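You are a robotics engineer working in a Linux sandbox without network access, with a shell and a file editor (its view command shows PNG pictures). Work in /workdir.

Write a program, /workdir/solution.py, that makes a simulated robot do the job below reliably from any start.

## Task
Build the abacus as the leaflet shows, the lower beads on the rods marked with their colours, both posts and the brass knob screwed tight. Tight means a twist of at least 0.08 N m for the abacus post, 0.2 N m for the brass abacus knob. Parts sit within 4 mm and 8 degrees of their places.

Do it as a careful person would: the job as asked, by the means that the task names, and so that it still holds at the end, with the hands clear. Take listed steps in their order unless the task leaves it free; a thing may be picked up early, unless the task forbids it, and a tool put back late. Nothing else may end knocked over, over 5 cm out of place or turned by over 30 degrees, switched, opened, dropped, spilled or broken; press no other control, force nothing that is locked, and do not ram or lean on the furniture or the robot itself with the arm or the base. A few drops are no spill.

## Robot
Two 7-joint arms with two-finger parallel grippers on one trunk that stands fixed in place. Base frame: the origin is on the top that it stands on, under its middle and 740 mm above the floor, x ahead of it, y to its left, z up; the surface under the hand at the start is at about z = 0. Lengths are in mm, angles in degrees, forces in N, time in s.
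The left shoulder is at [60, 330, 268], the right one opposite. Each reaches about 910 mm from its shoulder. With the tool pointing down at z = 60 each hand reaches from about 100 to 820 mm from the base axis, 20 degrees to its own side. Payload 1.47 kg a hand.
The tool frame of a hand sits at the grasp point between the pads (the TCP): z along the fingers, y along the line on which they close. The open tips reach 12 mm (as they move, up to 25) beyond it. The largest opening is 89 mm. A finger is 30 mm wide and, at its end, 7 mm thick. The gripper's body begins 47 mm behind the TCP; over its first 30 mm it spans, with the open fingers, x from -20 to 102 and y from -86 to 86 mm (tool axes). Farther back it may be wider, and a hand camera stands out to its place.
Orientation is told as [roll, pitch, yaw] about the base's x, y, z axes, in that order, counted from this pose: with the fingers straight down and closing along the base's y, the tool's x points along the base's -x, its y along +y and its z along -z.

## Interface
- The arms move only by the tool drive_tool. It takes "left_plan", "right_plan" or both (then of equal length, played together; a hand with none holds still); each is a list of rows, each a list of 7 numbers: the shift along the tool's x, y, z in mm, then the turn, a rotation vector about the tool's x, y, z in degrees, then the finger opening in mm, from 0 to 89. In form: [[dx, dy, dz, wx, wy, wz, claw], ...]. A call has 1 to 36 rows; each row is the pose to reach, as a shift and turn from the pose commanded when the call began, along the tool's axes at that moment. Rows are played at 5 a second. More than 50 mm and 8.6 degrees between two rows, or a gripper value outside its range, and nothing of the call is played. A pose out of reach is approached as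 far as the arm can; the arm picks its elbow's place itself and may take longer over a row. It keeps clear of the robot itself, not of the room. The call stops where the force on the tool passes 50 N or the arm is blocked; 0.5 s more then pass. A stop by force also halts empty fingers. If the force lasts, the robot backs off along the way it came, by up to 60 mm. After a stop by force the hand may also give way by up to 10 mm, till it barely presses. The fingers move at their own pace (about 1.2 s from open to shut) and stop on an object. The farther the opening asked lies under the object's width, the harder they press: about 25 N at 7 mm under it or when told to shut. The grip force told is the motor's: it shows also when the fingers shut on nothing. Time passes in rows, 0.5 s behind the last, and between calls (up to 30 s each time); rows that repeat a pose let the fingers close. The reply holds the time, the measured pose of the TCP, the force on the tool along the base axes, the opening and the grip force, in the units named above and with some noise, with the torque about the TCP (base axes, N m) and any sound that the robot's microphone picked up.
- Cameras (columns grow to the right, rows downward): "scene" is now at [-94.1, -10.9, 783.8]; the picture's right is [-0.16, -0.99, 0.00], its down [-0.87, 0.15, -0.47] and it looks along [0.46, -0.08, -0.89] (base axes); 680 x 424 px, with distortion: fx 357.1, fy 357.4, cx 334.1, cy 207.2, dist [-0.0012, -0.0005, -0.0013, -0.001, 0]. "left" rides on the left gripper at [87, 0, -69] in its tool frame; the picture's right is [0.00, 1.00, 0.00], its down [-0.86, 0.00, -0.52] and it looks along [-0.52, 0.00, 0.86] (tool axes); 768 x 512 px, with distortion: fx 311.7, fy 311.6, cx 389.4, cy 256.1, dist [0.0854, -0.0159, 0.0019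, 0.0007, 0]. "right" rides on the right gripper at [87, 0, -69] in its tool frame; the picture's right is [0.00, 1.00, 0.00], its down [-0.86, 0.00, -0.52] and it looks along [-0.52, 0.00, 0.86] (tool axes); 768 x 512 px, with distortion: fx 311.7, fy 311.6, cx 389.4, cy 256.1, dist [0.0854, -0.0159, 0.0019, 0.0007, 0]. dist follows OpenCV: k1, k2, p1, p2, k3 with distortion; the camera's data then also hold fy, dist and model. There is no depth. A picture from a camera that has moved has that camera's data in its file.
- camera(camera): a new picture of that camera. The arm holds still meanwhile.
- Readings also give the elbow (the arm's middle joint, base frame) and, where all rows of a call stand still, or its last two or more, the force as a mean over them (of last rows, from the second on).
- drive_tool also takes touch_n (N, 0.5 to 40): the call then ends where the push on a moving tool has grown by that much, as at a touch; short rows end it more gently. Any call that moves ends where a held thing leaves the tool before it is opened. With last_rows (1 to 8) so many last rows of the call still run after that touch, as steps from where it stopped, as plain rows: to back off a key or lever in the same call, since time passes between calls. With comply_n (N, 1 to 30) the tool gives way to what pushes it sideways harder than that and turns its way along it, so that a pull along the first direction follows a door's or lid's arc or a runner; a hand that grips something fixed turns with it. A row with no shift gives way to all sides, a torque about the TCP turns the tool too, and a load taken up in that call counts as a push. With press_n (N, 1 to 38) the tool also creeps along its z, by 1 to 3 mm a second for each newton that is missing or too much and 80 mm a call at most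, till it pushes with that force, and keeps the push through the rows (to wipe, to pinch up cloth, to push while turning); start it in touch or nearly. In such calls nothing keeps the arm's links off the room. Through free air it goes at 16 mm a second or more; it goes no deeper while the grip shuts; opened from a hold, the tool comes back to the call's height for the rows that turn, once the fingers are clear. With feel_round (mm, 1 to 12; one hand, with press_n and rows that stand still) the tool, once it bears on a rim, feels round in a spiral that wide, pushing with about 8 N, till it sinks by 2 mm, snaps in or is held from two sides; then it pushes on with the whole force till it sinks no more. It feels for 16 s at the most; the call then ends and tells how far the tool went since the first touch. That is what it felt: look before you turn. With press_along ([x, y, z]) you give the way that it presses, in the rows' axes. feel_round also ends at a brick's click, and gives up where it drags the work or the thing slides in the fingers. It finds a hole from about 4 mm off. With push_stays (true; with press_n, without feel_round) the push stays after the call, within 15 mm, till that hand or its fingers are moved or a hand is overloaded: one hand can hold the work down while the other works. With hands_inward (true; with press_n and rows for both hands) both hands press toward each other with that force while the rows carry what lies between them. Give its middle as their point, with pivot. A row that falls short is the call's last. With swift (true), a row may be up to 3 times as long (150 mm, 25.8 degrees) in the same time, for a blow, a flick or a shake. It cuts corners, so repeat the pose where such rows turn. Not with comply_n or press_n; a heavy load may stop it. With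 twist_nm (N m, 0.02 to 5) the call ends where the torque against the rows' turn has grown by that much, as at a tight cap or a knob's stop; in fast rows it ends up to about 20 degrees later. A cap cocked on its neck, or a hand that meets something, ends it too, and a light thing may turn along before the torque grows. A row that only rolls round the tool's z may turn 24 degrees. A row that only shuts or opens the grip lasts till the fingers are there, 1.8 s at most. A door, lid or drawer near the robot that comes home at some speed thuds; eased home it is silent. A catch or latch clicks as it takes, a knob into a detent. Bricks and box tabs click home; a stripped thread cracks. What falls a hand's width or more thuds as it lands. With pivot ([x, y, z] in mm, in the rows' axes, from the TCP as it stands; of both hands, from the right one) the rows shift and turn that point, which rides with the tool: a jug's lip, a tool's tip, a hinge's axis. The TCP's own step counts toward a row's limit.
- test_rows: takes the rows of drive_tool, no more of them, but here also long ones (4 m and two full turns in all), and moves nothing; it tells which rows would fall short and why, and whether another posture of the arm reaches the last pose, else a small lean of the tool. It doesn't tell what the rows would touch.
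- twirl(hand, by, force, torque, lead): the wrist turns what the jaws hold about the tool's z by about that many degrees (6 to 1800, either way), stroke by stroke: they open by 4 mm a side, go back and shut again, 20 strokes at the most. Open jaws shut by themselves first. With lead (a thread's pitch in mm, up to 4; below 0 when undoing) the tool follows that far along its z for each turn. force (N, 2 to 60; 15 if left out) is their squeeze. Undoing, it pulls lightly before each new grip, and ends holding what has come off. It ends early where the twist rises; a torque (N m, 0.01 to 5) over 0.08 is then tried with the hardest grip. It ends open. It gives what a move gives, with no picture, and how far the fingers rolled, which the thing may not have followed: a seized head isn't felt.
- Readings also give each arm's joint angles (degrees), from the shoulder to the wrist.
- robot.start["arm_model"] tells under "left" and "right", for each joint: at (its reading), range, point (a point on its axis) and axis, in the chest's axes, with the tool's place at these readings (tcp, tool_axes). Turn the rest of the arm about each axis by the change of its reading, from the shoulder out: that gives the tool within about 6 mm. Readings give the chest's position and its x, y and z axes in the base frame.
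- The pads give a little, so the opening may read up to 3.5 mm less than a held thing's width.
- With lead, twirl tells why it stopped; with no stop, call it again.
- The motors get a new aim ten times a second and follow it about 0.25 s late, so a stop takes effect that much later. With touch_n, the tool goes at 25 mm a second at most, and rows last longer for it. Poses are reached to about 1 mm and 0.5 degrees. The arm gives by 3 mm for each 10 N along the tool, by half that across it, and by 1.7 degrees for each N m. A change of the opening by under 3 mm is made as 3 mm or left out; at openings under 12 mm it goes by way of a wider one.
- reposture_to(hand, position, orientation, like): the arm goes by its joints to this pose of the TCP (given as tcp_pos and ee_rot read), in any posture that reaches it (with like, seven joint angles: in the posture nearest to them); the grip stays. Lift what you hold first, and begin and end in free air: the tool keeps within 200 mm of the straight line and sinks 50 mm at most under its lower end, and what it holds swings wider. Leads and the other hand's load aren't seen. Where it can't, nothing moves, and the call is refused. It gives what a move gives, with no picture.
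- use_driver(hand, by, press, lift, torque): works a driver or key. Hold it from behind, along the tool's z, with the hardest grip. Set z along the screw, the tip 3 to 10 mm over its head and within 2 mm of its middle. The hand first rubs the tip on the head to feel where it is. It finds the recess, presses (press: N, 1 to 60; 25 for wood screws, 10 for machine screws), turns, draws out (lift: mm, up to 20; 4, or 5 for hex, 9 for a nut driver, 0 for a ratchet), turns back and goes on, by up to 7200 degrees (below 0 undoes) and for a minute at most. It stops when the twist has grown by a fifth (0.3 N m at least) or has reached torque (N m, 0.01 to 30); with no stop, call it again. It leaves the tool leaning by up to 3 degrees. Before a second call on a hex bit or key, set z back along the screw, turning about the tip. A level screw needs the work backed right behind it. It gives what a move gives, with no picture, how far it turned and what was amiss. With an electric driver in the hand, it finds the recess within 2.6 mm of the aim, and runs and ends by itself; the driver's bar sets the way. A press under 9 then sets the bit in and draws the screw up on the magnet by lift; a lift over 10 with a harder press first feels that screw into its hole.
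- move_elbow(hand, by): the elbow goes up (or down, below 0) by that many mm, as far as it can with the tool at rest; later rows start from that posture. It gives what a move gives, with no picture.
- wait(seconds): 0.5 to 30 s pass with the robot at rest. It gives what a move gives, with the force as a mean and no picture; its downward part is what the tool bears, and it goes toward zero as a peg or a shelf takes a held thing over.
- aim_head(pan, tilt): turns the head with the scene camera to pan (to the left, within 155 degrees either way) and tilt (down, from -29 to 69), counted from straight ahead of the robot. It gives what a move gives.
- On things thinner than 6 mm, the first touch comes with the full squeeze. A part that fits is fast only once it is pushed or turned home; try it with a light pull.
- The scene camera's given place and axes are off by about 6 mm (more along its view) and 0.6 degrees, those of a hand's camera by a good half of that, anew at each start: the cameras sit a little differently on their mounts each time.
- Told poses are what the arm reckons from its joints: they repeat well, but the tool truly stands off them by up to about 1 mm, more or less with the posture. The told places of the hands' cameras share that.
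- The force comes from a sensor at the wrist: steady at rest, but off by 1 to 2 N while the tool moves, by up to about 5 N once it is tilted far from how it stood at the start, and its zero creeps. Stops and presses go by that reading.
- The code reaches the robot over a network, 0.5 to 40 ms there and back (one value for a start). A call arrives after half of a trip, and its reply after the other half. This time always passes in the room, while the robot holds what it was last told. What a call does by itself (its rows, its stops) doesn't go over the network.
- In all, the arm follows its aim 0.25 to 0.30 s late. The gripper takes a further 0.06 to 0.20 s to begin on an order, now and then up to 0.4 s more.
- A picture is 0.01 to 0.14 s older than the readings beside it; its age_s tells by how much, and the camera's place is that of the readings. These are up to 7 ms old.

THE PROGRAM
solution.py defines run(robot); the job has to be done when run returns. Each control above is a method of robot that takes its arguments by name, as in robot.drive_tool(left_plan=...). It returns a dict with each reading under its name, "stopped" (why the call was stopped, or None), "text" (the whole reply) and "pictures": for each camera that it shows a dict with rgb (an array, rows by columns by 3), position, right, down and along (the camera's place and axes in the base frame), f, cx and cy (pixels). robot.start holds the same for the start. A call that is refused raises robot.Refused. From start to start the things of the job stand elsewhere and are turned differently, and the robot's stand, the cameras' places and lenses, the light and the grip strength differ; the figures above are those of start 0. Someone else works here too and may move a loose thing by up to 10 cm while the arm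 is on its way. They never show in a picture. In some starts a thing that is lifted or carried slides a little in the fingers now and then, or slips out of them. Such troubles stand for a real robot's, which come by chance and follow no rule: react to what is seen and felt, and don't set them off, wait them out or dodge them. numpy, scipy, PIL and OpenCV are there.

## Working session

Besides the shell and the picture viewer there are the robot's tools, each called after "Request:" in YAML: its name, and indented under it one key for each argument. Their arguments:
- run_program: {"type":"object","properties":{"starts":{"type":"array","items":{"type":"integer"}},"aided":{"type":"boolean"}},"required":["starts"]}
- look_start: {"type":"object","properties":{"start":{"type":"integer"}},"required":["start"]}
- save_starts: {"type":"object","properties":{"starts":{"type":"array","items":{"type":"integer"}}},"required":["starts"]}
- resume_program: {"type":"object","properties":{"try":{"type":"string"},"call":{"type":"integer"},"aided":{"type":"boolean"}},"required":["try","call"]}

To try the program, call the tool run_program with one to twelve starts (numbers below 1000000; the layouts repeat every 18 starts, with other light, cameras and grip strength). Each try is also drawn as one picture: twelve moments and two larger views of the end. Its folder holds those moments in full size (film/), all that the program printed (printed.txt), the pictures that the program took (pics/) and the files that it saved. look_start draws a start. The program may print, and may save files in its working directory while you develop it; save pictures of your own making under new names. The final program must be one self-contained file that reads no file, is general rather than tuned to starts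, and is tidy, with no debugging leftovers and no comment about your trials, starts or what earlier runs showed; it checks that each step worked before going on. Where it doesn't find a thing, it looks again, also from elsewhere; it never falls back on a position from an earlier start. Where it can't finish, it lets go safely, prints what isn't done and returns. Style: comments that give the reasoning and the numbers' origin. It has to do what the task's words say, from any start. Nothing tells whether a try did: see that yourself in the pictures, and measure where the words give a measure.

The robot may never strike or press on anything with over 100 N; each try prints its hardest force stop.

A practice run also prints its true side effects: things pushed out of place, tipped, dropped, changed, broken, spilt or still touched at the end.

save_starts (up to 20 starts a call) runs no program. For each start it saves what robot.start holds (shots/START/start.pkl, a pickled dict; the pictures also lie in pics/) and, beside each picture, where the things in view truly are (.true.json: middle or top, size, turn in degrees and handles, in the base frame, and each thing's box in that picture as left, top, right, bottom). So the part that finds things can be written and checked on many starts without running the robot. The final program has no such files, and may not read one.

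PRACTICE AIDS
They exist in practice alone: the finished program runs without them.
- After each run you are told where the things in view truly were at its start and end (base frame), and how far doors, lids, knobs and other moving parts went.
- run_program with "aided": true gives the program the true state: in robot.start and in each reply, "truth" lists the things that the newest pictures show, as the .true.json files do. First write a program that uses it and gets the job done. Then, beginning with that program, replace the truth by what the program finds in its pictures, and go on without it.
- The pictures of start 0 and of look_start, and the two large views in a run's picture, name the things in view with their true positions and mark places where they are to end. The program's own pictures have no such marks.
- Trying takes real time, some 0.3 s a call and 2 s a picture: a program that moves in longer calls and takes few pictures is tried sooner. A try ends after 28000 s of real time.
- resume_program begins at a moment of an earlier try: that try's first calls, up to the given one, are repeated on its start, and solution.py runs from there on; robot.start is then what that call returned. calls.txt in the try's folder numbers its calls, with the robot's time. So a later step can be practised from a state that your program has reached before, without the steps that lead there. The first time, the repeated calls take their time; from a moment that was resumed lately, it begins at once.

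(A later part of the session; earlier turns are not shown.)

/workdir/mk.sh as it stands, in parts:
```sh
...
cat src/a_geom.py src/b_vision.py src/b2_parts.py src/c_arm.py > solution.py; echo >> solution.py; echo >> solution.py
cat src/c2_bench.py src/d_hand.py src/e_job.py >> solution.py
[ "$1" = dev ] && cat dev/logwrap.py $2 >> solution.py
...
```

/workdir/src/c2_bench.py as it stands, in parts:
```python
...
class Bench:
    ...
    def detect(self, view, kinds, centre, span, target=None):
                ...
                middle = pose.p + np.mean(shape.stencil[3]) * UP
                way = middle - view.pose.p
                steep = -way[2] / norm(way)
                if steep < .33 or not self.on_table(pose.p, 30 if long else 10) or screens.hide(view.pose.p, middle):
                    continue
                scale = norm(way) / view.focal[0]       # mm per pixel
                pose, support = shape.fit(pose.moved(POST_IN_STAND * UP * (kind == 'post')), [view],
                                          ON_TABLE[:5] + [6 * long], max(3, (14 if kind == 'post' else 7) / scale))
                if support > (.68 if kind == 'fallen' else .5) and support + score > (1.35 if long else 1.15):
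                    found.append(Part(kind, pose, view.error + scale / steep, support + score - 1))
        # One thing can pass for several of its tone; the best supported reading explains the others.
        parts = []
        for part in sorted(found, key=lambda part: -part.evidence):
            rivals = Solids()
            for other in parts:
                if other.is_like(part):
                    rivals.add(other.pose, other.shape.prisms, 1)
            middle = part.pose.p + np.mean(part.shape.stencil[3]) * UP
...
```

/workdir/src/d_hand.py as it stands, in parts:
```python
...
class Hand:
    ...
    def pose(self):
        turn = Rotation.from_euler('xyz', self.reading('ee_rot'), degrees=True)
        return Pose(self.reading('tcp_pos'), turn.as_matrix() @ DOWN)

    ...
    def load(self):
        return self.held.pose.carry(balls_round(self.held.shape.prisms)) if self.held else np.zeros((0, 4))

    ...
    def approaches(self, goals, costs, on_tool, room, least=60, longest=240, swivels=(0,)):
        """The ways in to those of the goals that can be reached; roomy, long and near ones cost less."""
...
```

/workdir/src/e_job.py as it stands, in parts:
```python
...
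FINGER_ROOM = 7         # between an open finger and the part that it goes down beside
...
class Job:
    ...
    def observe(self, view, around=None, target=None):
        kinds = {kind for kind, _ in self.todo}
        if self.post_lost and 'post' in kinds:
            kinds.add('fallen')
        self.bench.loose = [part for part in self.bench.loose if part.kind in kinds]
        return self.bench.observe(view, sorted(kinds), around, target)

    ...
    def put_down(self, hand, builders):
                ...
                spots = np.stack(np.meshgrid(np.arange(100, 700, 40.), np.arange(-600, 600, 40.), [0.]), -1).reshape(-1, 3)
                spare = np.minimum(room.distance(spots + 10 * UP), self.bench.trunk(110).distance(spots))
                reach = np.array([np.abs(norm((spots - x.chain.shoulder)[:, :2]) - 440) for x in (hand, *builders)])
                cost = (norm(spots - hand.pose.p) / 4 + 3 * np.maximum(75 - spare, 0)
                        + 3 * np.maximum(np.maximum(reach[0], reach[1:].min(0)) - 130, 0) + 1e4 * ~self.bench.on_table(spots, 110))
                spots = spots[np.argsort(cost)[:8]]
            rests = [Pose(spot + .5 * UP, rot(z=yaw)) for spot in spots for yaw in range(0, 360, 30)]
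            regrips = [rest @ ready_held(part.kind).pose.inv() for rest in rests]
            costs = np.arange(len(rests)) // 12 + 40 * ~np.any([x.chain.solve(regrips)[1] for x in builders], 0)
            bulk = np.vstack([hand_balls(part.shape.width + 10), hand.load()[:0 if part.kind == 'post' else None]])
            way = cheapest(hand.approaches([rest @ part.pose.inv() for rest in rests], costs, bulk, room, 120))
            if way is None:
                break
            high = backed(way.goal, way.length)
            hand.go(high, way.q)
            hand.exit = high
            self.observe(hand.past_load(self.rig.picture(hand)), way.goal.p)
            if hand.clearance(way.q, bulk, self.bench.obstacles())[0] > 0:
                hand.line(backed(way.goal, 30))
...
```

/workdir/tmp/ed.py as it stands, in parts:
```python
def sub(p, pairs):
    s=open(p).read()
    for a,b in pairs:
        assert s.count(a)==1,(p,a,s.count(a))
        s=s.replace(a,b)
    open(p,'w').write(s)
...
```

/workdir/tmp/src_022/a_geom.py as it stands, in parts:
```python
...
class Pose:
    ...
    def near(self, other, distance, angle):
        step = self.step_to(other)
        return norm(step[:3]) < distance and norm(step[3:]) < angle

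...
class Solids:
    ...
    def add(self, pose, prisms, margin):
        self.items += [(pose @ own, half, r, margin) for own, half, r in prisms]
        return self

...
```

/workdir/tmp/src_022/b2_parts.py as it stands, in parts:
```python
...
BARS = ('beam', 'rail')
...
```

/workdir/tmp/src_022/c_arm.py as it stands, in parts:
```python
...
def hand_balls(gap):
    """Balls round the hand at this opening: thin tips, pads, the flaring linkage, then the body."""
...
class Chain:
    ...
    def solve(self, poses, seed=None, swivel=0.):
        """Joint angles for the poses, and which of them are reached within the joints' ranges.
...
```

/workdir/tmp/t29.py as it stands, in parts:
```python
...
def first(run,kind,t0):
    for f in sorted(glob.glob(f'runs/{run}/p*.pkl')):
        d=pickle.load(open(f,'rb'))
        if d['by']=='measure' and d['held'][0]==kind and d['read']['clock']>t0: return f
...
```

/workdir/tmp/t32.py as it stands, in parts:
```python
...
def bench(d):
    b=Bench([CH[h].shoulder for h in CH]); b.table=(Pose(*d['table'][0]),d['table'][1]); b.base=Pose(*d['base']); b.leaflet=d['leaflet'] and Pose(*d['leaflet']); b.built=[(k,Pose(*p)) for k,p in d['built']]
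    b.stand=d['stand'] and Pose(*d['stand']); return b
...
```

View /workdir/tmp/o.png

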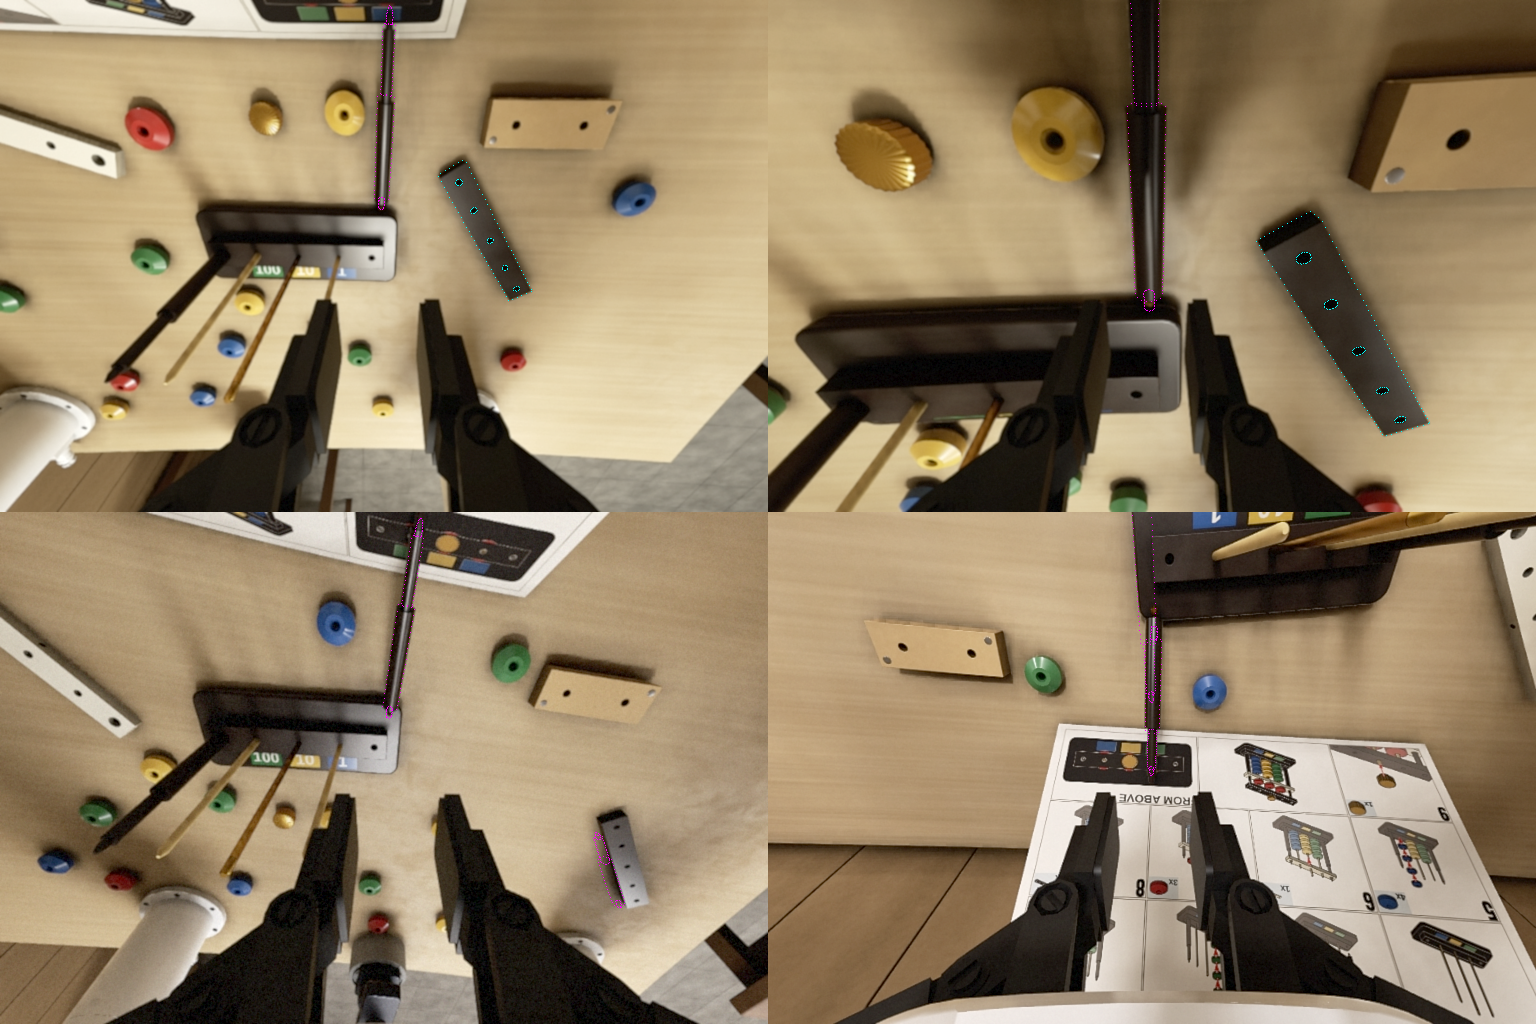

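```bash
cd /workdir; cat > tmp/e1.py <<'E'
exec(open('/workdir/tmp/ed.py').read())
sub('src/e_job.py',[
('''        if self.post_lost and 'post' in kinds:
            kinds.add('fallen')
''','''        # From one view a standing post can pass for a lying one, so those in the stand are used up first.
        if self.post_lost and 'post' in kinds and not any(x.kind == 'post' and x.evidence > 1 for x in self.bench.loose):
            kinds.add('fallen')
'''),
('''            costs = np.arange(len(rests)) // 12 + 40 * ~np.any([x.chain.solve(regrips)[1] for x in builders], 0)
            bulk = np.vstack([hand_balls(part.shape.width + 10), hand.load()[:0 if part.kind == 'post' else None]])
''','''            fingers = hand_balls(part.shape.width + 2 * FINGER_ROOM)
            ready = [way.goal for x in builders for way in x.approaches(regrips, np.zeros(len(rests)), fingers, room)]
            costs = [k // 12 + 40 * (regrip not in ready) for k, regrip in enumerate(regrips)]
            bulk = np.vstack([hand_balls(part.shape.width + 10), hand.load()[:0 if part.kind == 'post' else None]])
'''),
])
sub('src/c2_bench.py',[
('''                if support > (.68 if kind == 'fallen' else .5) and support + score > (1.35 if long else 1.15):
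''','''                doubtful = kind == 'fallen' and not (target and target.pose.near(pose, 8, 4))       # any dark edge fits it
                if support > (.68 if doubtful else .5) and support + score > (1.35 if kind in BARS else 1.15):
''')])
E
python tmp/e1.py; grep -n "__eq__\|^class Pose" src/a_geom.py; sed -n 1,62p src/a_geom.py; ./mk.sh dev; cat tmp/sum.py
```

```text
40:class Pose:
"""Builds the toy abacus: two posts, twelve lower beads, the beam, three red beads, the rail, the knob.

Every part is found in a survey, measured from close by, gripped, measured again in the fingers
against the base, lowered with a touch guard and looked at once it is in place.  Units: mm, degrees, N.
"""
import contextlib
import copy
import functools
import itertools
from collections import namedtuple

import cv2
import numpy as np
from scipy.spatial.transform import Rotation

# ---------------------------------------------------------------------------------- geometry

DOWN = np.diag([-1., 1., -1.])      # the tool's axes at orientation [0, 0, 0]
UP = np.array([0., 0., 1.])


def rot(x=0., y=0., z=0.):
    return Rotation.from_rotvec([x, y, z], degrees=True).as_matrix()


def orthonormal(m):
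    u, _, v = np.linalg.svd(np.array(m, float))
    return u @ v


def norm(v):
    return np.linalg.norm(v, axis=-1)


def ramp(x, lo, hi):
    """0 at lo, 1 at hi, linear between."""
    return np.clip((x - lo) / (hi - lo), 0, 1)


class Pose:
    """A place p and axes R (columns).  pose @ pose composes, pose(points) transforms."""

    def __init__(self, p=(0, 0, 0), R=np.eye(3)):
        self.p, self.R = np.array(p, float), R

    def __matmul__(self, other):
        return Pose(self(other.p), self.R @ other.R)

    def __call__(self, points):
        return np.asarray(points, float) @ self.R.T + self.p

    def inv(self):
        return Pose(-self.R.T @ self.p, self.R.T)

    def moved(self, shift):
        return Pose(self.p + shift, self.R)

    def nudged(self, step):
        """Shifted and turned by six numbers in its own axes."""
        return self @ Pose(step[:3], rot(*step[3:]))

    def step_to(self, other):
1695 solution.py
# condensed summary of dev logs
import sys,re,glob
for run in sorted(glob.glob(f'/workdir/runs/{sys.argv[1]}*'),key=lambda x:int(x.split('start')[1])):
    L=open(run+'/log.txt').read().split('\n'); o=[]; rolled=0; tw=0
    for l in L:
        t=l[:7].strip().split('.')[0]
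        if 'twist ' in l and 'drive_' in l: tw=l.split('twist ')[1].strip()
        if 'fingers rolled' in l: rolled+=float(re.search(r"rolled': (-?[\d.]+)",l)[1])
        if 'PRINT' in l: o.append(t+' '+l.split('PRINT')[1].replace('Trying again:','!')[:70])
        elif 'REFUSED' in l: o.append(t+' REF '+l.split(']')[-1][:60])
        elif 'OFFLIKE' in l: o.append(t+' OFFLIKE')
        elif 'test_rows' in l and 'every row' not in l: o.append(t+' '+l[10:110])
        elif 'STOP' in l and 'changed by as much' not in l and 'torque asked' not in l and 'torque grew' not in l: o.append(t+' '+l.split('STOP')[1][:100])
        elif 'SEAT' in l:
            a=eval(l[l.index('['):]); k=l.split()[2]
            if a[0]<.5 or a[0]<max(a[1:])+.08: o.append(f'{t} seat {k} {a}')
        elif 'measure:' in l:
            m=[float(x) for x in re.findall(r'-?\d+\.\d*',l.split('held')[1])[:6]]
            z=159 if m[2]>100 else 26.5
            if abs(m[0])>1.5 or abs(m[2]-z)>1.5 or abs(m[4])>1.5 or 'False' in l: o.append(f"{t} held {m[0]},{m[2]-z:.1f},{m[4]}"+(' BASE MOVED' if 'False' in l else ''))
        elif 'clinch:' in l: o.append(f"[{'+' if 'True' in l else 'X'}{tw} r{rolled:.0f}]"); rolled=0 if 'True' in l else rolled
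        elif 'is_seated: False' in l: o.append(t+' NOTSEATED')
        elif 'Traceback' in l: o.append('CRASH')
    n=sum('DONE' in l for l in L)
    print(run.split('/')[-1],f'done {n} t={t or L[-2][:7]}:','; '.join(o))
```

Request:
run_program:
  starts: [30,31,32,33,34,35,36,37,38,39,40,44]
  aided: true

```text
start 30: the program ran to its end; ended at 1177 s after 708 calls; force stops 0; side effects: none; picture: runs/024_start30/film.png
truly, at the start (base frame, mm): toy abacus base middle [410.0, -80.0, 103.0], turned -90.0 degrees; green abacus bead middle [535.0, -140.0, 10.0], turned 175.0 degrees; green abacus bead middle [354.0, 202.0, 10.0], turned -17.0 degrees; green abacus bead middle [407.0, -404.0, 10.0], turned 106.0 degrees; green abacus bead middle [177.0, 263.0, 10.0], turned -91.0 degrees; yellow abacus bead middle [295.0, -155.0, 10.0], turned 4.0 degrees; yellow abacus bead middle [205.0, -427.0, 10.0], turned 81.0 degrees; yellow abacus bead middle [218.0, -173.0, 10.0], turned -172.0 degrees; yellow abacus bead middle [545.0, 166.0, 10.0], turned 82.0 degrees; blue abacus bead middle [429.0, 114.0, 10.0], turned 19.0 degrees; blue abacus bead middle [316.0, -310.0, 10.0], turned 63.0 degrees; blue abacus bead middle [170.0, 164.0, 10.0], turned 172.0 degrees; blue abacus bead middle [327.0, 49.0, 10.0], turned 21.0 degrees; red abacus bead middle [447.0, -237.0, 10.0], turned 169.0 degrees; red abacus bead middle [341.0, 292.0, 10.0], turned 41.0 degrees; red abacus bead middle [265.0, 309.0, 10.0], turned 98.0 degrees
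truly, at the end (base frame, mm): toy abacus base middle [409.0, -80.0, 103.0], turned -90.0 degrees; green abacus bead middle [409.0, -36.0, 82.0], turned -154.0 degrees; green abacus bead middle [409.0, -36.0, 42.0], turned -157.0 degrees; green abacus bead middle [409.0, -36.0, 62.0], turned 116.0 degrees; green abacus bead middle [410.0, -36.0, 102.0], turned -174.0 degrees; yellow abacus bead middle [410.0, -80.0, 42.0], turned -67.0 degrees; yellow abacus bead middle [410.0, -80.0, 102.0], turned -127.0 degrees; yellow abacus bead middle [409.0, -80.0, 62.0], turned -50.0 degrees; yellow abacus bead middle [410.0, -80.0, 82.0], turned 18.0 degrees; blue abacus bead middle [409.0, -125.0, 82.0], turned 1.0 degrees; blue abacus bead middle [410.0, -125.0, 62.0], turned 104.0 degrees; blue abacus bead middle [410.0, -124.0, 102.0], turned 72.0 degrees; blue abacus bead middle [410.0, -125.0, 42.0], turned 31.0 degrees; red abacus bead middle [410.0, -36.0, 152.0], turned -175.0 degrees; red abacus bead middle [410.0, -124.0, 152.0], turned 12.0 degrees; red abacus bead middle [410.0, -80.0, 152.0], turned 55.0 degrees
1172 The abacus is built.

start 31: the program ran to its end; ended at 1324 s after 767 calls; force stops 0; side effects: none; picture: runs/024_start31/film.png
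truly, at the start (base frame, mm): toy abacus base middle [344.0, -90.0, 103.0], turned -80.0 degrees; green abacus bead middle [120.0, -180.0, 10.0], turned 81.0 degrees; green abacus bead middle [42.0, -125.0, 10.0], turned -60.0 degrees; green abacus bead middle [380.0, -302.0, 10.0], turned 179.0 degrees; green abacus bead middle [85.0, 30.0, 10.0], turned 123.0 degrees; yellow abacus bead middle [55.0, -247.0, 10.0], turned 58.0 degrees; yellow abacus bead middle [222.0, 187.0, 10.0], turned 14.0 degrees; blue abacus bead middle [147.0, 135.0, 10.0], turned -14.0 degrees; blue abacus bead middle [219.0, 311.0, 10.0], turned -133.0 degrees; blue abacus bead middle [242.0, -115.0, 10.0], turned -171.0 degrees; red abacus bead middle [170.0, -103.0, 10.0], turned -137.0 degrees; red abacus bead middle [38.0, 133.0, 10.0], turned 126.0 degrees; red abacus bead middle [150.0, 62.0, 10.0], turned 153.0 degrees; white abacus beam middle [369.0, 137.0, 6.0], turned 98.0 degrees; black abacus rail middle [287.0, -341.0, 7.0], turned -90.0 degrees; abacus post middle [370.0, -360.0, 94.0], turned -90.0 degrees
truly, at the end (base frame, mm): toy abacus base middle [344.0, -90.0, 103.0], turned -79.0 degrees; green abacus bead middle [336.0, -47.0, 82.0], turned 87.0 degrees; green abacus bead middle [335.0, -47.0, 62.0], turned 77.0 degrees; green abacus bead middle [335.0, -47.0, 42.0], turned -170.0 degrees; green abacus bead middle [336.0, -47.0, 102.0], turned 97.0 degrees; yellow abacus bead middle [344.0, -90.0, 82.0], turned 142.0 degrees; yellow abacus bead middle [344.0, -91.0, 102.0], turned 27.0 degrees; yellow abacus bead middle [343.0, -90.0, 62.0], turned 20.0 degrees; yellow abacus bead middle [343.0, -91.0, 42.0], turned 34.0 degrees; blue abacus bead middle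 [352.0, -133.0, 42.0], turned -71.0 degrees; blue abacus bead middle [351.0, -134.0, 102.0], turned 107.0 degrees; blue abacus bead middle [352.0, -134.0, 82.0], turned 84.0 degrees; blue abacus bead middle [352.0, -134.0, 62.0], turned 159.0 degrees; red abacus bead middle [343.0, -90.0, 152.0], turned -68.0 degrees; red abacus bead middle [352.0, -134.0, 152.0], turned 47.0 degrees; red abacus bead middle [335.0, -48.0, 152.0], turned 101.0 degrees
1321 The abacus is built.

start 32: the program ran to its end; ended at 1142 s after 663 calls; force stops 0; side effects: none; picture: runs/024_start32/film.png
truly, at the start (base frame, mm): toy abacus base middle [425.0, -165.0, 103.0], turned -89.0 degrees; green abacus bead middle [436.0, 156.0, 10.0], turned 73.0 degrees; green abacus bead middle [532.0, -261.0, 10.0], turned 169.0 degrees; green abacus bead middle [242.0, -188.0, 10.0], turned 118.0 degrees; green abacus bead middle [314.0, -37.0, 10.0], turned -82.0 degrees; yellow abacus bead middle [257.0, -265.0, 10.0], turned 161.0 degrees; yellow abacus bead middle [237.0, -496.0, 10.0], turned -162.0 degrees; yellow abacus bead middle [415.0, -316.0, 10.0], turned -178.0 degrees; yellow abacus bead middle [501.0, 36.0, 10.0], turned -167.0 degrees; blue abacus bead middle [237.0, -103.0, 10.0], turned -92.0 degrees; blue abacus bead middle [306.0, -199.0, 10.0], turned -168.0 degrees; blue abacus bead middle [166.0, -25.0, 10.0], turned 74.0 degrees; blue abacus bead middle [67.0, 88.0, 10.0], turned -175.0 degrees; red abacus bead middle [227.0, 19.0, 10.0], turned 106.0 degrees; red abacus bead middle [409.0, 39.0, 10.0], turned -171.0 degrees; white abacus beam middle [305.0, 209.0, 6.0], turned 85.0 degrees
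truly, at the end (base frame, mm): toy abacus base middle [425.0, -165.0, 103.0], turned -89.0 degrees; green abacus bead middle [424.0, -121.0, 82.0], turned 62.0 degrees; green abacus bead middle [424.0, -121.0, 42.0], turned 177.0 degrees; green abacus bead middle [423.0, -121.0, 102.0], turned -176.0 degrees; green abacus bead middle [424.0, -121.0, 62.0], turned -78.0 degrees; yellow abacus bead middle [424.0, -166.0, 62.0], turned 56.0 degrees; yellow abacus bead middle [425.0, -166.0, 82.0], turned 162.0 degrees; yellow abacus bead middle [425.0, -166.0, 102.0], turned 127.0 degrees; yellow abacus bead middle [424.0, -165.0, 42.0], turned -162.0 degrees; blue abacus bead middle [426.0, -209.0, 62.0], turned 178.0 degrees; blue abacus bead middle [426.0, -209.0, 42.0], turned 143.0 degrees; blue abacus bead middle [426.0, -209.0, 82.0], turned -17.0 degrees; blue abacus bead middle [426.0, -209.0, 102.0], turned 140.0 degrees; red abacus bead middle [426.0, -209.0, 152.0], turned -51.0 degrees; red abacus bead middle [425.0, -165.0, 152.0], turned -161.0 degrees; red abacus bead middle [424.0, -121.0, 152.0], turned -89.0 degrees
1138 The abacus is built.

start 33: the program ran to its end; ended at 1155 s after 664 calls; force stops 0; side effects: none; picture: runs/024_start33/film.png
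truly, at the start (base frame, mm): toy abacus base middle [388.0, -242.0, 103.0], turned 28.0 degrees; green abacus bead middle [403.0, -8.0, 10.0], turned 104.0 degrees; green abacus bead middle [327.0, -86.0, 10.0], turned 20.0 degrees; green abacus bead middle [451.0, -415.0, 10.0], turned -172.0 degrees; green abacus bead middle [348.0, 148.0, 10.0], turned 52.0 degrees; yellow abacus bead middle [166.0, -587.0, 10.0], turned 24.0 degrees; yellow abacus bead middle [230.0, -197.0, 10.0], turned -115.0 degrees; yellow abacus bead middle [221.0, -396.0, 10.0], turned 39.0 degrees; yellow abacus bead middle [401.0, -89.0, 10.0], turned 8.0 degrees; blue abacus bead middle [511.0, 178.0, 10.0], turned -18.0 degrees; blue abacus bead middle [431.0, -481.0, 10.0], turned 104.0 degrees; blue abacus bead middle [471.0, -17.0, 10.0], turned 11.0 degrees; blue abacus bead middle [229.0, -62.0, 10.0], turned 3.0 degrees; red abacus bead middle [238.0, -463.0, 10.0], turned -164.0 degrees; red abacus bead middle [255.0, 159.0, 10.0], turned -29.0 degrees; red abacus bead middle [335.0, 79.0, 10.0], turned 67.0 degrees
truly, at the end (base frame, mm): toy abacus base middle [389.0, -242.0, 103.0], turned 28.0 degrees; green abacus bead middle [350.0, -262.0, 42.0], turned 151.0 degrees; green abacus bead middle [350.0, -263.0, 82.0], turned 59.0 degrees; green abacus bead middle [349.0, -262.0, 62.0], turned 165.0 degrees; green abacus bead middle [350.0, -263.0, 102.0], turned -13.0 degrees; yellow abacus bead middle [388.0, -242.0, 82.0], turned 18.0 degrees; yellow abacus bead middle [389.0, -242.0, 62.0], turned -156.0 degrees; yellow abacus bead middle [388.0, -242.0, 102.0], turned 123.0 degrees; yellow abacus bead middle [389.0, -243.0, 42.0], turned -32.0 degrees; blue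 abacus bead middle [428.0, -222.0, 102.0], turned 9.0 degrees; blue abacus bead middle [428.0, -222.0, 42.0], turned -163.0 degrees; blue abacus bead middle [428.0, -222.0, 62.0], turned -37.0 degrees; blue abacus bead middle [427.0, -222.0, 82.0], turned 28.0 degrees; red abacus bead middle [428.0, -222.0, 152.0], turned -31.0 degrees; red abacus bead middle [388.0, -243.0, 152.0], turned -107.0 degrees; red abacus bead middle [350.0, -263.0, 152.0], turned 33.0 degrees
1151 The abacus is built.

start 34: the program ran to its end; ended at 664 s after 377 calls; force stops 0; side effects: none; picture: runs/024_start34/film.png
truly, at the start (base frame, mm): toy abacus base middle [416.0, -31.0, 103.0], turned 92.0 degrees; green abacus bead middle [317.0, 8.0, 10.0], turned -175.0 degrees; green abacus bead middle [528.0, 301.0, 10.0], turned 111.0 degrees; green abacus bead middle [312.0, 61.0, 10.0], turned 179.0 degrees; green abacus bead middle [226.0, 318.0, 10.0], turned -149.0 degrees; yellow abacus bead middle [566.0, -318.0, 10.0], turned -88.0 degrees; yellow abacus bead middle [310.0, -58.0, 10.0], turned 157.0 degrees; yellow abacus bead middle [542.0, -155.0, 10.0], turned 23.0 degrees; yellow abacus bead middle [371.0, 213.0, 10.0], turned -55.0 degrees; blue abacus bead middle [237.0, 193.0, 10.0], turned -34.0 degrees; blue abacus bead middle [527.0, 52.0, 10.0], turned -169.0 degrees; blue abacus bead middle [453.0, 169.0, 10.0], turned 28.0 degrees; blue abacus bead middle [257.0, 5.0, 10.0], turned -11.0 degrees; red abacus bead middle [239.0, -282.0, 10.0], turned 65.0 degrees; red abacus bead middle [155.0, 52.0, 10.0], turned -149.0 degrees; red abacus bead middle [353.0, 404.0, 10.0], turned 26.0 degrees
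truly, at the end (base frame, mm): toy abacus base middle [415.0, -31.0, 103.0], turned 92.0 degrees; green abacus bead middle [416.0, -75.0, 62.0], turned -101.0 degrees; green abacus bead middle [417.0, -74.0, 82.0], turned 40.0 degrees; green abacus bead middle [416.0, -75.0, 42.0], turned 175.0 degrees; green abacus bead middle [417.0, -75.0, 102.0], turned 119.0 degrees; yellow abacus bead middle [566.0, -318.0, 10.0], turned -88.0 degrees; yellow abacus bead middle [415.0, -31.0, 62.0], turned 155.0 degrees; yellow abacus bead middle [415.0, -30.0, 82.0], turned 99.0 degrees; yellow abacus bead middle [415.0, -30.0, 42.0], turned -11.0 degrees; blue abacus bead middle [237.0, 193.0, 10.0], turned -34.0 degrees; blue abacus bead middle [527.0, 52.0, 10.0], turned -169.0 degrees; blue abacus bead middle [453.0, 169.0, 10.0], turned 28.0 degrees; blue abacus bead middle [257.0, 5.0, 10.0], turned -11.0 degrees; red abacus bead middle [239.0, -282.0, 10.0], turned 65.0 degrees; red abacus bead middle [155.0, 52.0, 10.0], turned -149.0 degrees; red abacus bead middle [353.0, 404.0, 10.0], turned 26.0 degrees
660 Stopped: a yellow part within reach is not to be found. Not mounted: yellow, blue, blue, blue, blue, beam, red

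start 35: the program ran to its end; ended at 1259 s after 828 calls; force stops 0; side effects: none; picture: runs/024_start35/film.png
truly, at the start (base frame, mm): toy abacus base middle [423.0, 152.0, 103.0], turned -83.0 degrees; green abacus bead middle [265.0, 400.0, 10.0], turned 65.0 degrees; green abacus bead middle [180.0, 42.0, 10.0], turned 126.0 degrees; green abacus bead middle [537.0, -48.0, 10.0], turned -9.0 degrees; green abacus bead middle [311.0, 252.0, 10.0], turned -90.0 degrees; yellow abacus bead middle [315.0, -42.0, 10.0], turned -156.0 degrees; yellow abacus bead middle [110.0, -99.0, 10.0], turned -40.0 degrees; yellow abacus bead middle [303.0, 109.0, 10.0], turned -54.0 degrees; yellow abacus bead middle [345.0, 317.0, 10.0], turned 16.0 degrees; blue abacus bead middle [226.0, 118.0, 10.0], turned 162.0 degrees; blue abacus bead middle [543.0, 125.0, 10.0], turned 88.0 degrees; blue abacus bead middle [147.0, 238.0, 10.0], turned -112.0 degrees; red abacus bead middle [87.0, 14.0, 10.0], turned -14.0 degrees; red abacus bead middle [428.0, 573.0, 10.0], turned -157.0 degrees; white abacus beam middle [461.0, 404.0, 6.0], turned 44.0 degrees; black abacus rail middle [299.0, -306.0, 7.0], turned 38.0 degrees
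truly, at the end (base frame, mm): toy abacus base middle [422.0, 152.0, 103.0], turned -83.0 degrees; green abacus bead middle [417.0, 196.0, 102.0], turned 48.0 degrees; green abacus bead middle [418.0, 196.0, 82.0], turned 103.0 degrees; green abacus bead middle [417.0, 196.0, 62.0], turned -6.0 degrees; green abacus bead middle [417.0, 196.0, 42.0], turned -100.0 degrees; yellow abacus bead middle [421.0, 152.0, 42.0], turned -140.0 degrees; yellow abacus bead middle [421.0, 152.0, 102.0], turned 21.0 degrees; yellow abacus bead middle [421.0, 152.0, 62.0], turned -41.0 degrees; yellow abacus bead middle [421.0, 152.0, 82.0], turned 21.0 degrees; blue abacus bead middle [427.0, 109.0, 42.0], turned -140.0 degrees; blue abacus bead middle [428.0, 109.0, 62.0], turned 144.0 degrees; blue abacus bead middle [427.0, 108.0, 102.0], turned -71.0 degrees; blue abacus bead middle [428.0, 109.0, 82.0], turned 36.0 degrees; red abacus bead middle [427.0, 108.0, 152.0], turned 25.0 degrees; red abacus bead middle [417.0, 196.0, 152.0], turned 169.0 degrees; red abacus bead middle [422.0, 152.0, 152.0], turned 177.0 degrees
244 Trying again: stopped in row 8 (right hand): the held thing left the tool; the commanded pose is now the measured one
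939 Trying again: stopped (left hand): the held thing left the tool; the commanded pose is now the measured one
945 Trying another grip: the left arm stays short of its aim
1141 Trying again: the rail part is not on its seat
1255 Stopped: a rail part within reach is not to be found. Not mounted: rail, knob.

start 36: the program ran to its end; ended at 1163 s after 681 calls; force stops 0; side effects: none; picture: runs/024_start36/film.png
truly, at the start (base frame, mm): toy abacus base middle [381.0, -98.0, 103.0], turned -90.0 degrees; green abacus bead middle [197.0, -161.0, 10.0], turned -179.0 degrees; green abacus bead middle [356.0, 79.0, 10.0], turned -21.0 degrees; green abacus bead middle [239.0, -105.0, 10.0], turned -108.0 degrees; green abacus bead middle [295.0, 263.0, 10.0], turned 117.0 degrees; yellow abacus bead middle [76.0, -198.0, 10.0], turned -72.0 degrees; yellow abacus bead middle [294.0, -21.0, 10.0], turned 100.0 degrees; yellow abacus bead middle [524.0, -153.0, 10.0], turned -136.0 degrees; yellow abacus bead middle [76.0, 222.0, 10.0], turned 172.0 degrees; blue abacus bead middle [104.0, 84.0, 10.0], turned -24.0 degrees; blue abacus bead middle [449.0, -451.0, 10.0], turned 137.0 degrees; blue abacus bead middle [213.0, 18.0, 10.0], turned -172.0 degrees; blue abacus bead middle [378.0, 256.0, 10.0], turned -140.0 degrees; red abacus bead middle [142.0, 184.0, 10.0], turned -100.0 degrees; red abacus bead middle [501.0, 28.0, 10.0], turned 97.0 degrees; white abacus beam middle [496.0, 161.0, 6.0], turned -109.0 degrees
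truly, at the end (base frame, mm): toy abacus base middle [380.0, -98.0, 103.0], turned -90.0 degrees; green abacus bead middle [380.0, -54.0, 102.0], turned 164.0 degrees; green abacus bead middle [380.0, -54.0, 42.0], turned -75.0 degrees; green abacus bead middle [380.0, -53.0, 62.0], turned -158.0 degrees; green abacus bead middle [380.0, -54.0, 82.0], turned 88.0 degrees; yellow abacus bead middle [379.0, -98.0, 82.0], turned -159.0 degrees; yellow abacus bead middle [380.0, -98.0, 62.0], turned 133.0 degrees; yellow abacus bead middle [380.0, -98.0, 42.0], turned -83.0 degrees; yellow abacus bead middle [380.0, -98.0, 102.0], turned -178.0 degrees; blue abacus bead middle [380.0, -141.0, 102.0], turned -62.0 degrees; blue abacus bead middle [380.0, -142.0, 82.0], turned -82.0 degrees; blue abacus bead middle [380.0, -142.0, 42.0], turned 148.0 degrees; blue abacus bead middle [380.0, -142.0, 62.0], turned -118.0 degrees; red abacus bead middle [380.0, -142.0, 152.0], turned 109.0 degrees; red abacus bead middle [379.0, -98.0, 152.0], turned -113.0 degrees; red abacus bead middle [380.0, -54.0, 152.0], turned 67.0 degrees
1160 The abacus is built.

start 37: the program ran to its end; ended at 1075 s after 634 calls; force stops 0; side effects: none; picture: runs/024_start37/film.png
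truly, at the start (base frame, mm): toy abacus base middle [470.0, -23.0, 103.0], turned -126.0 degrees; green abacus bead middle [414.0, 376.0, 10.0], turned 80.0 degrees; green abacus bead middle [197.0, 304.0, 10.0], turned -71.0 degrees; green abacus bead middle [506.0, -197.0, 10.0], turned 125.0 degrees; green abacus bead middle [299.0, -19.0, 10.0], turned -76.0 degrees; yellow abacus bead middle [264.0, -252.0, 10.0], turned 58.0 degrees; yellow abacus bead middle [189.0, -322.0, 10.0], turned -83.0 degrees; yellow abacus bead middle [170.0, 0.0, 10.0], turned -175.0 degrees; yellow abacus bead middle [273.0, 375.0, 10.0], turned 38.0 degrees; blue abacus bead middle [206.0, 142.0, 10.0], turned -86.0 degrees; blue abacus bead middle [412.0, -226.0, 10.0], turned 98.0 degrees; blue abacus bead middle [480.0, 183.0, 10.0], turned -131.0 degrees; blue abacus bead middle [326.0, 154.0, 10.0], turned -69.0 degrees; red abacus bead middle [287.0, -369.0, 10.0], turned 18.0 degrees; red abacus bead middle [389.0, 313.0, 10.0], turned 79.0 degrees; red abacus bead middle [240.0, 241.0, 10.0], turned 63.0 degrees
truly, at the end (base frame, mm): toy abacus base middle [469.0, -23.0, 103.0], turned -126.0 degrees; green abacus bead middle [496.0, 12.0, 82.0], turned 42.0 degrees; green abacus bead middle [496.0, 12.0, 102.0], turned 37.0 degrees; green abacus bead middle [495.0, 12.0, 42.0], turned 89.0 degrees; green abacus bead middle [496.0, 12.0, 62.0], turned 4.0 degrees; yellow abacus bead middle [470.0, -23.0, 62.0], turned 3.0 degrees; yellow abacus bead middle [469.0, -23.0, 102.0], turned -31.0 degrees; yellow abacus bead middle [469.0, -23.0, 42.0], turned -67.0 degrees; yellow abacus bead middle [469.0, -23.0, 82.0], turned 48.0 degrees; blue abacus bead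 middle [444.0, -59.0, 82.0], turned -121.0 degrees; blue abacus bead middle [444.0, -59.0, 42.0], turned 173.0 degrees; blue abacus bead middle [443.0, -59.0, 62.0], turned -117.0 degrees; blue abacus bead middle [443.0, -58.0, 102.0], turned -32.0 degrees; red abacus bead middle [443.0, -58.0, 152.0], turned 176.0 degrees; red abacus bead middle [495.0, 12.0, 152.0], turned 45.0 degrees; red abacus bead middle [469.0, -23.0, 152.0], turned 100.0 degrees
1072 The abacus is built.

start 38: the program ran to its end; ended at 1292 s after 760 calls; force stops 0; side effects: none; picture: runs/024_start38/film.png
truly, at the start (base frame, mm): toy abacus base middle [413.0, -141.0, 103.0], turned 97.0 degrees; green abacus bead middle [-32.0, 118.0, 10.0], turned 83.0 degrees; green abacus bead middle [178.0, 119.0, 10.0], turned -96.0 degrees; green abacus bead middle [302.0, -429.0, 10.0], turned 109.0 degrees; green abacus bead middle [291.0, 65.0, 10.0], turned -143.0 degrees; yellow abacus bead middle [260.0, -172.0, 10.0], turned -118.0 degrees; yellow abacus bead middle [296.0, -53.0, 10.0], turned -43.0 degrees; yellow abacus bead middle [173.0, -17.0, 10.0], turned -44.0 degrees; blue abacus bead middle [331.0, 133.0, 10.0], turned 73.0 degrees; blue abacus bead middle [281.0, -266.0, 10.0], turned -9.0 degrees; blue abacus bead middle [104.0, 230.0, 10.0], turned 96.0 degrees; blue abacus bead middle [278.0, 314.0, 10.0], turned 70.0 degrees; red abacus bead middle [220.0, -439.0, 10.0], turned -114.0 degrees; red abacus bead middle [62.0, -64.0, 10.0], turned 170.0 degrees; red abacus bead middle [402.0, 98.0, 10.0], turned -93.0 degrees; white abacus beam middle [483.0, 197.0, 6.0], turned -167.0 degrees
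truly, at the end (base frame, mm): toy abacus base middle [413.0, -140.0, 103.0], turned 96.0 degrees; green abacus bead middle [418.0, -183.0, 102.0], turned -179.0 degrees; green abacus bead middle [418.0, -184.0, 82.0], turned -97.0 degrees; green abacus bead middle [417.0, -184.0, 62.0], turned 110.0 degrees; green abacus bead middle [417.0, -184.0, 42.0], turned 106.0 degrees; yellow abacus bead middle [412.0, -140.0, 102.0], turned -93.0 degrees; yellow abacus bead middle [413.0, -140.0, 42.0], turned -75.0 degrees; yellow abacus bead middle [413.0, -140.0, 82.0], turned -14.0 degrees; yellow abacus bead middle [413.0, -140.0, 62.0], turned 21.0 degrees; blue abacus bead middle [407.0, -96.0, 42.0], turned 118.0 degrees; blue abacus bead middle [408.0, -96.0, 62.0], turned 78.0 degrees; blue abacus bead middle [408.0, -96.0, 102.0], turned -171.0 degrees; blue abacus bead middle [408.0, -96.0, 82.0], turned -26.0 degrees; red abacus bead middle [413.0, -140.0, 152.0], turned -84.0 degrees; red abacus bead middle [408.0, -96.0, 152.0], turned 41.0 degrees; red abacus bead middle [418.0, -184.0, 152.0], turned -61.0 degrees
512 Trying again: the fingers missed the yellow part
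723 Trying again: stopped (right hand): the held thing left the tool; the commanded pose is now the measured one
731 Trying another grip: the right arm stays short of its aim
1287 The abacus is built.

start 39: the program ran to its end; ended at 1120 s after 658 calls; force stops 0; side effects: none; picture: runs/024_start39/film.png
truly, at the start (base frame, mm): toy abacus base middle [398.0, -176.0, 103.0], turned 6.0 degrees; green abacus bead middle [396.0, 116.0, 10.0], turned -138.0 degrees; green abacus bead middle [159.0, -151.0, 10.0], turned 68.0 degrees; green abacus bead middle [346.0, -42.0, 10.0], turned -144.0 degrees; yellow abacus bead middle [371.0, -323.0, 10.0], turned -36.0 degrees; yellow abacus bead middle [292.0, -304.0, 10.0], turned 25.0 degrees; yellow abacus bead middle [234.0, -240.0, 10.0], turned 155.0 degrees; yellow abacus bead middle [194.0, -5.0, 10.0], turned 64.0 degrees; blue abacus bead middle [484.0, -23.0, 10.0], turned 124.0 degrees; blue abacus bead middle [223.0, -319.0, 10.0], turned 127.0 degrees; blue abacus bead middle [232.0, -169.0, 10.0], turned 60.0 degrees; blue abacus bead middle [353.0, 17.0, 10.0], turned 175.0 degrees; red abacus bead middle [334.0, -423.0, 10.0], turned -160.0 degrees; red abacus bead middle [121.0, 44.0, 10.0], turned -162.0 degrees; red abacus bead middle [320.0, 220.0, 10.0], turned -168.0 degrees; white abacus beam middle [493.0, 142.0, 6.0], turned 83.0 degrees
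truly, at the end (base frame, mm): toy abacus base middle [398.0, -177.0, 103.0], turned 6.0 degrees; green abacus bead middle [354.0, -181.0, 42.0], turned -128.0 degrees; green abacus bead middle [355.0, -181.0, 82.0], turned 41.0 degrees; green abacus bead middle [354.0, -181.0, 102.0], turned 157.0 degrees; green abacus bead middle [355.0, -181.0, 62.0], turned 132.0 degrees; yellow abacus bead middle [398.0, -176.0, 82.0], turned -21.0 degrees; yellow abacus bead middle [398.0, -177.0, 62.0], turned 60.0 degrees; yellow abacus bead middle [399.0, -177.0, 102.0], turned 139.0 degrees; yellow abacus bead middle [398.0, -177.0, 42.0], turned 94.0 degrees; blue abacus bead middle [442.0, -173.0, 62.0], turned 126.0 degrees; blue abacus bead middle [442.0, -173.0, 102.0], turned -166.0 degrees; blue abacus bead middle [442.0, -173.0, 42.0], turned 90.0 degrees; blue abacus bead middle [442.0, -172.0, 82.0], turned 179.0 degrees; red abacus bead middle [354.0, -180.0, 152.0], turned -113.0 degrees; red abacus bead middle [442.0, -172.0, 152.0], turned 42.0 degrees; red abacus bead middle [398.0, -176.0, 152.0], turned -174.0 degrees
737 Trying again: stopped in row 6 (right hand): the held thing left the tool; the commanded pose is now the measured one
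1114 The abacus is built.

start 40: the program ran to its end; ended at 1218 s after 734 calls; force stops 0; side effects: none; picture: runs/024_start40/film.png
truly, at the start (base frame, mm): toy abacus base middle [328.0, -121.0, 103.0], turned -164.0 degrees; green abacus bead middle [353.0, 81.0, 10.0], turned -5.0 degrees; green abacus bead middle [436.0, 63.0, 10.0], turned -40.0 degrees; green abacus bead middle [155.0, -323.0, 10.0], turned 129.0 degrees; green abacus bead middle [56.0, 78.0, 10.0], turned 5.0 degrees; yellow abacus bead middle [157.0, -218.0, 10.0], turned 73.0 degrees; yellow abacus bead middle [507.0, -160.0, 10.0], turned 86.0 degrees; yellow abacus bead middle [628.0, -344.0, 10.0], turned -18.0 degrees; yellow abacus bead middle [191.0, 191.0, 10.0], turned -169.0 degrees; blue abacus bead middle [409.0, -4.0, 10.0], turned -2.0 degrees; blue abacus bead middle [185.0, 50.0, 10.0], turned 28.0 degrees; blue abacus bead middle [495.0, -53.0, 10.0], turned -36.0 degrees; red abacus bead middle [242.0, -249.0, 10.0], turned 4.0 degrees; red abacus bead middle [526.0, 33.0, 10.0], turned 78.0 degrees; red abacus bead middle [373.0, 326.0, 10.0], turned 68.0 degrees; white abacus beam middle [473.0, 208.0, 6.0], turned 16.0 degrees
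truly, at the end (base frame, mm): toy abacus base middle [329.0, -122.0, 103.0], turned -164.0 degrees; green abacus bead middle [371.0, -110.0, 62.0], turned -2.0 degrees; green abacus bead middle [371.0, -110.0, 42.0], turned -60.0 degrees; green abacus bead middle [371.0, -109.0, 102.0], turned -73.0 degrees; green abacus bead middle [371.0, -110.0, 82.0], turned 68.0 degrees; yellow abacus bead middle [329.0, -121.0, 82.0], turned 150.0 degrees; yellow abacus bead middle [329.0, -122.0, 102.0], turned -59.0 degrees; yellow abacus bead middle [329.0, -122.0, 62.0], turned 110.0 degrees; yellow abacus bead middle [328.0, -122.0, 42.0], turned -127.0 degrees; blue abacus bead middle [287.0, -134.0, 82.0], turned 92.0 degrees; blue abacus bead middle [287.0, -134.0, 102.0], turned 148.0 degrees; blue abacus bead middle [287.0, -134.0, 62.0], turned 62.0 degrees; blue abacus bead middle [286.0, -134.0, 42.0], turned -50.0 degrees; red abacus bead middle [328.0, -122.0, 152.0], turned 7.0 degrees; red abacus bead middle [371.0, -110.0, 152.0], turned 4.0 degrees; red abacus bead middle [286.0, -134.0, 152.0], turned -63.0 degrees
1215 The abacus is built.

start 44: the program ran to its end; ended at 1248 s after 741 calls; force stops 0; side effects: none; picture: runs/024_start44/film.png
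truly, at the start (base frame, mm): toy abacus base middle [436.0, -206.0, 103.0], turned -94.0 degrees; green abacus bead middle [547.0, -232.0, 10.0], turned 116.0 degrees; green abacus bead middle [296.0, -306.0, 10.0], turned 138.0 degrees; green abacus bead middle [205.0, -461.0, 10.0], turned 103.0 degrees; green abacus bead middle [357.0, -53.0, 10.0], turned 96.0 degrees; yellow abacus bead middle [523.0, -585.0, 10.0], turned -21.0 degrees; yellow abacus bead middle [254.0, -374.0, 10.0], turned 34.0 degrees; yellow abacus bead middle [178.0, -392.0, 10.0], turned 135.0 degrees; yellow abacus bead middle [118.0, 58.0, 10.0], turned -67.0 degrees; blue abacus bead middle [273.0, -50.0, 10.0], turned -98.0 degrees; blue abacus bead middle [234.0, -255.0, 10.0], turned 175.0 degrees; blue abacus bead middle [319.0, 16.0, 10.0], turned 171.0 degrees; blue abacus bead middle [246.0, -110.0, 10.0], turned -6.0 degrees; red abacus bead middle [338.0, -175.0, 10.0], turned 30.0 degrees; red abacus bead middle [528.0, -47.0, 10.0], turned -5.0 degrees; red abacus bead middle [537.0, -157.0, 10.0], turned 153.0 degrees
truly, at the end (base frame, mm): toy abacus base middle [436.0, -205.0, 103.0], turned -94.0 degrees; green abacus bead middle [439.0, -161.0, 82.0], turned 87.0 degrees; green abacus bead middle [438.0, -161.0, 62.0], turned 173.0 degrees; green abacus bead middle [439.0, -161.0, 102.0], turned 153.0 degrees; green abacus bead middle [438.0, -161.0, 42.0], turned -7.0 degrees; yellow abacus bead middle [436.0, -206.0, 42.0], turned -78.0 degrees; yellow abacus bead middle [436.0, -205.0, 82.0], turned -31.0 degrees; yellow abacus bead middle [436.0, -205.0, 102.0], turned 90.0 degrees; yellow abacus bead middle [436.0, -205.0, 62.0], turned -42.0 degrees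; blue abacus bead middle [433.0, -249.0, 82.0], turned 138.0 degrees; blue abacus bead middle [433.0, -250.0, 102.0], turned 97.0 degrees; blue abacus bead middle [433.0, -249.0, 42.0], turned 94.0 degrees; blue abacus bead middle [433.0, -249.0, 62.0], turned -42.0 degrees; red abacus bead middle [434.0, -249.0, 152.0], turned 51.0 degrees; red abacus bead middle [439.0, -161.0, 152.0], turned -21.0 degrees; red abacus bead middle [436.0, -205.0, 152.0], turned 122.0 degrees
602 Trying again: the fingers missed the yellow part
1244 The abacus is built.
```

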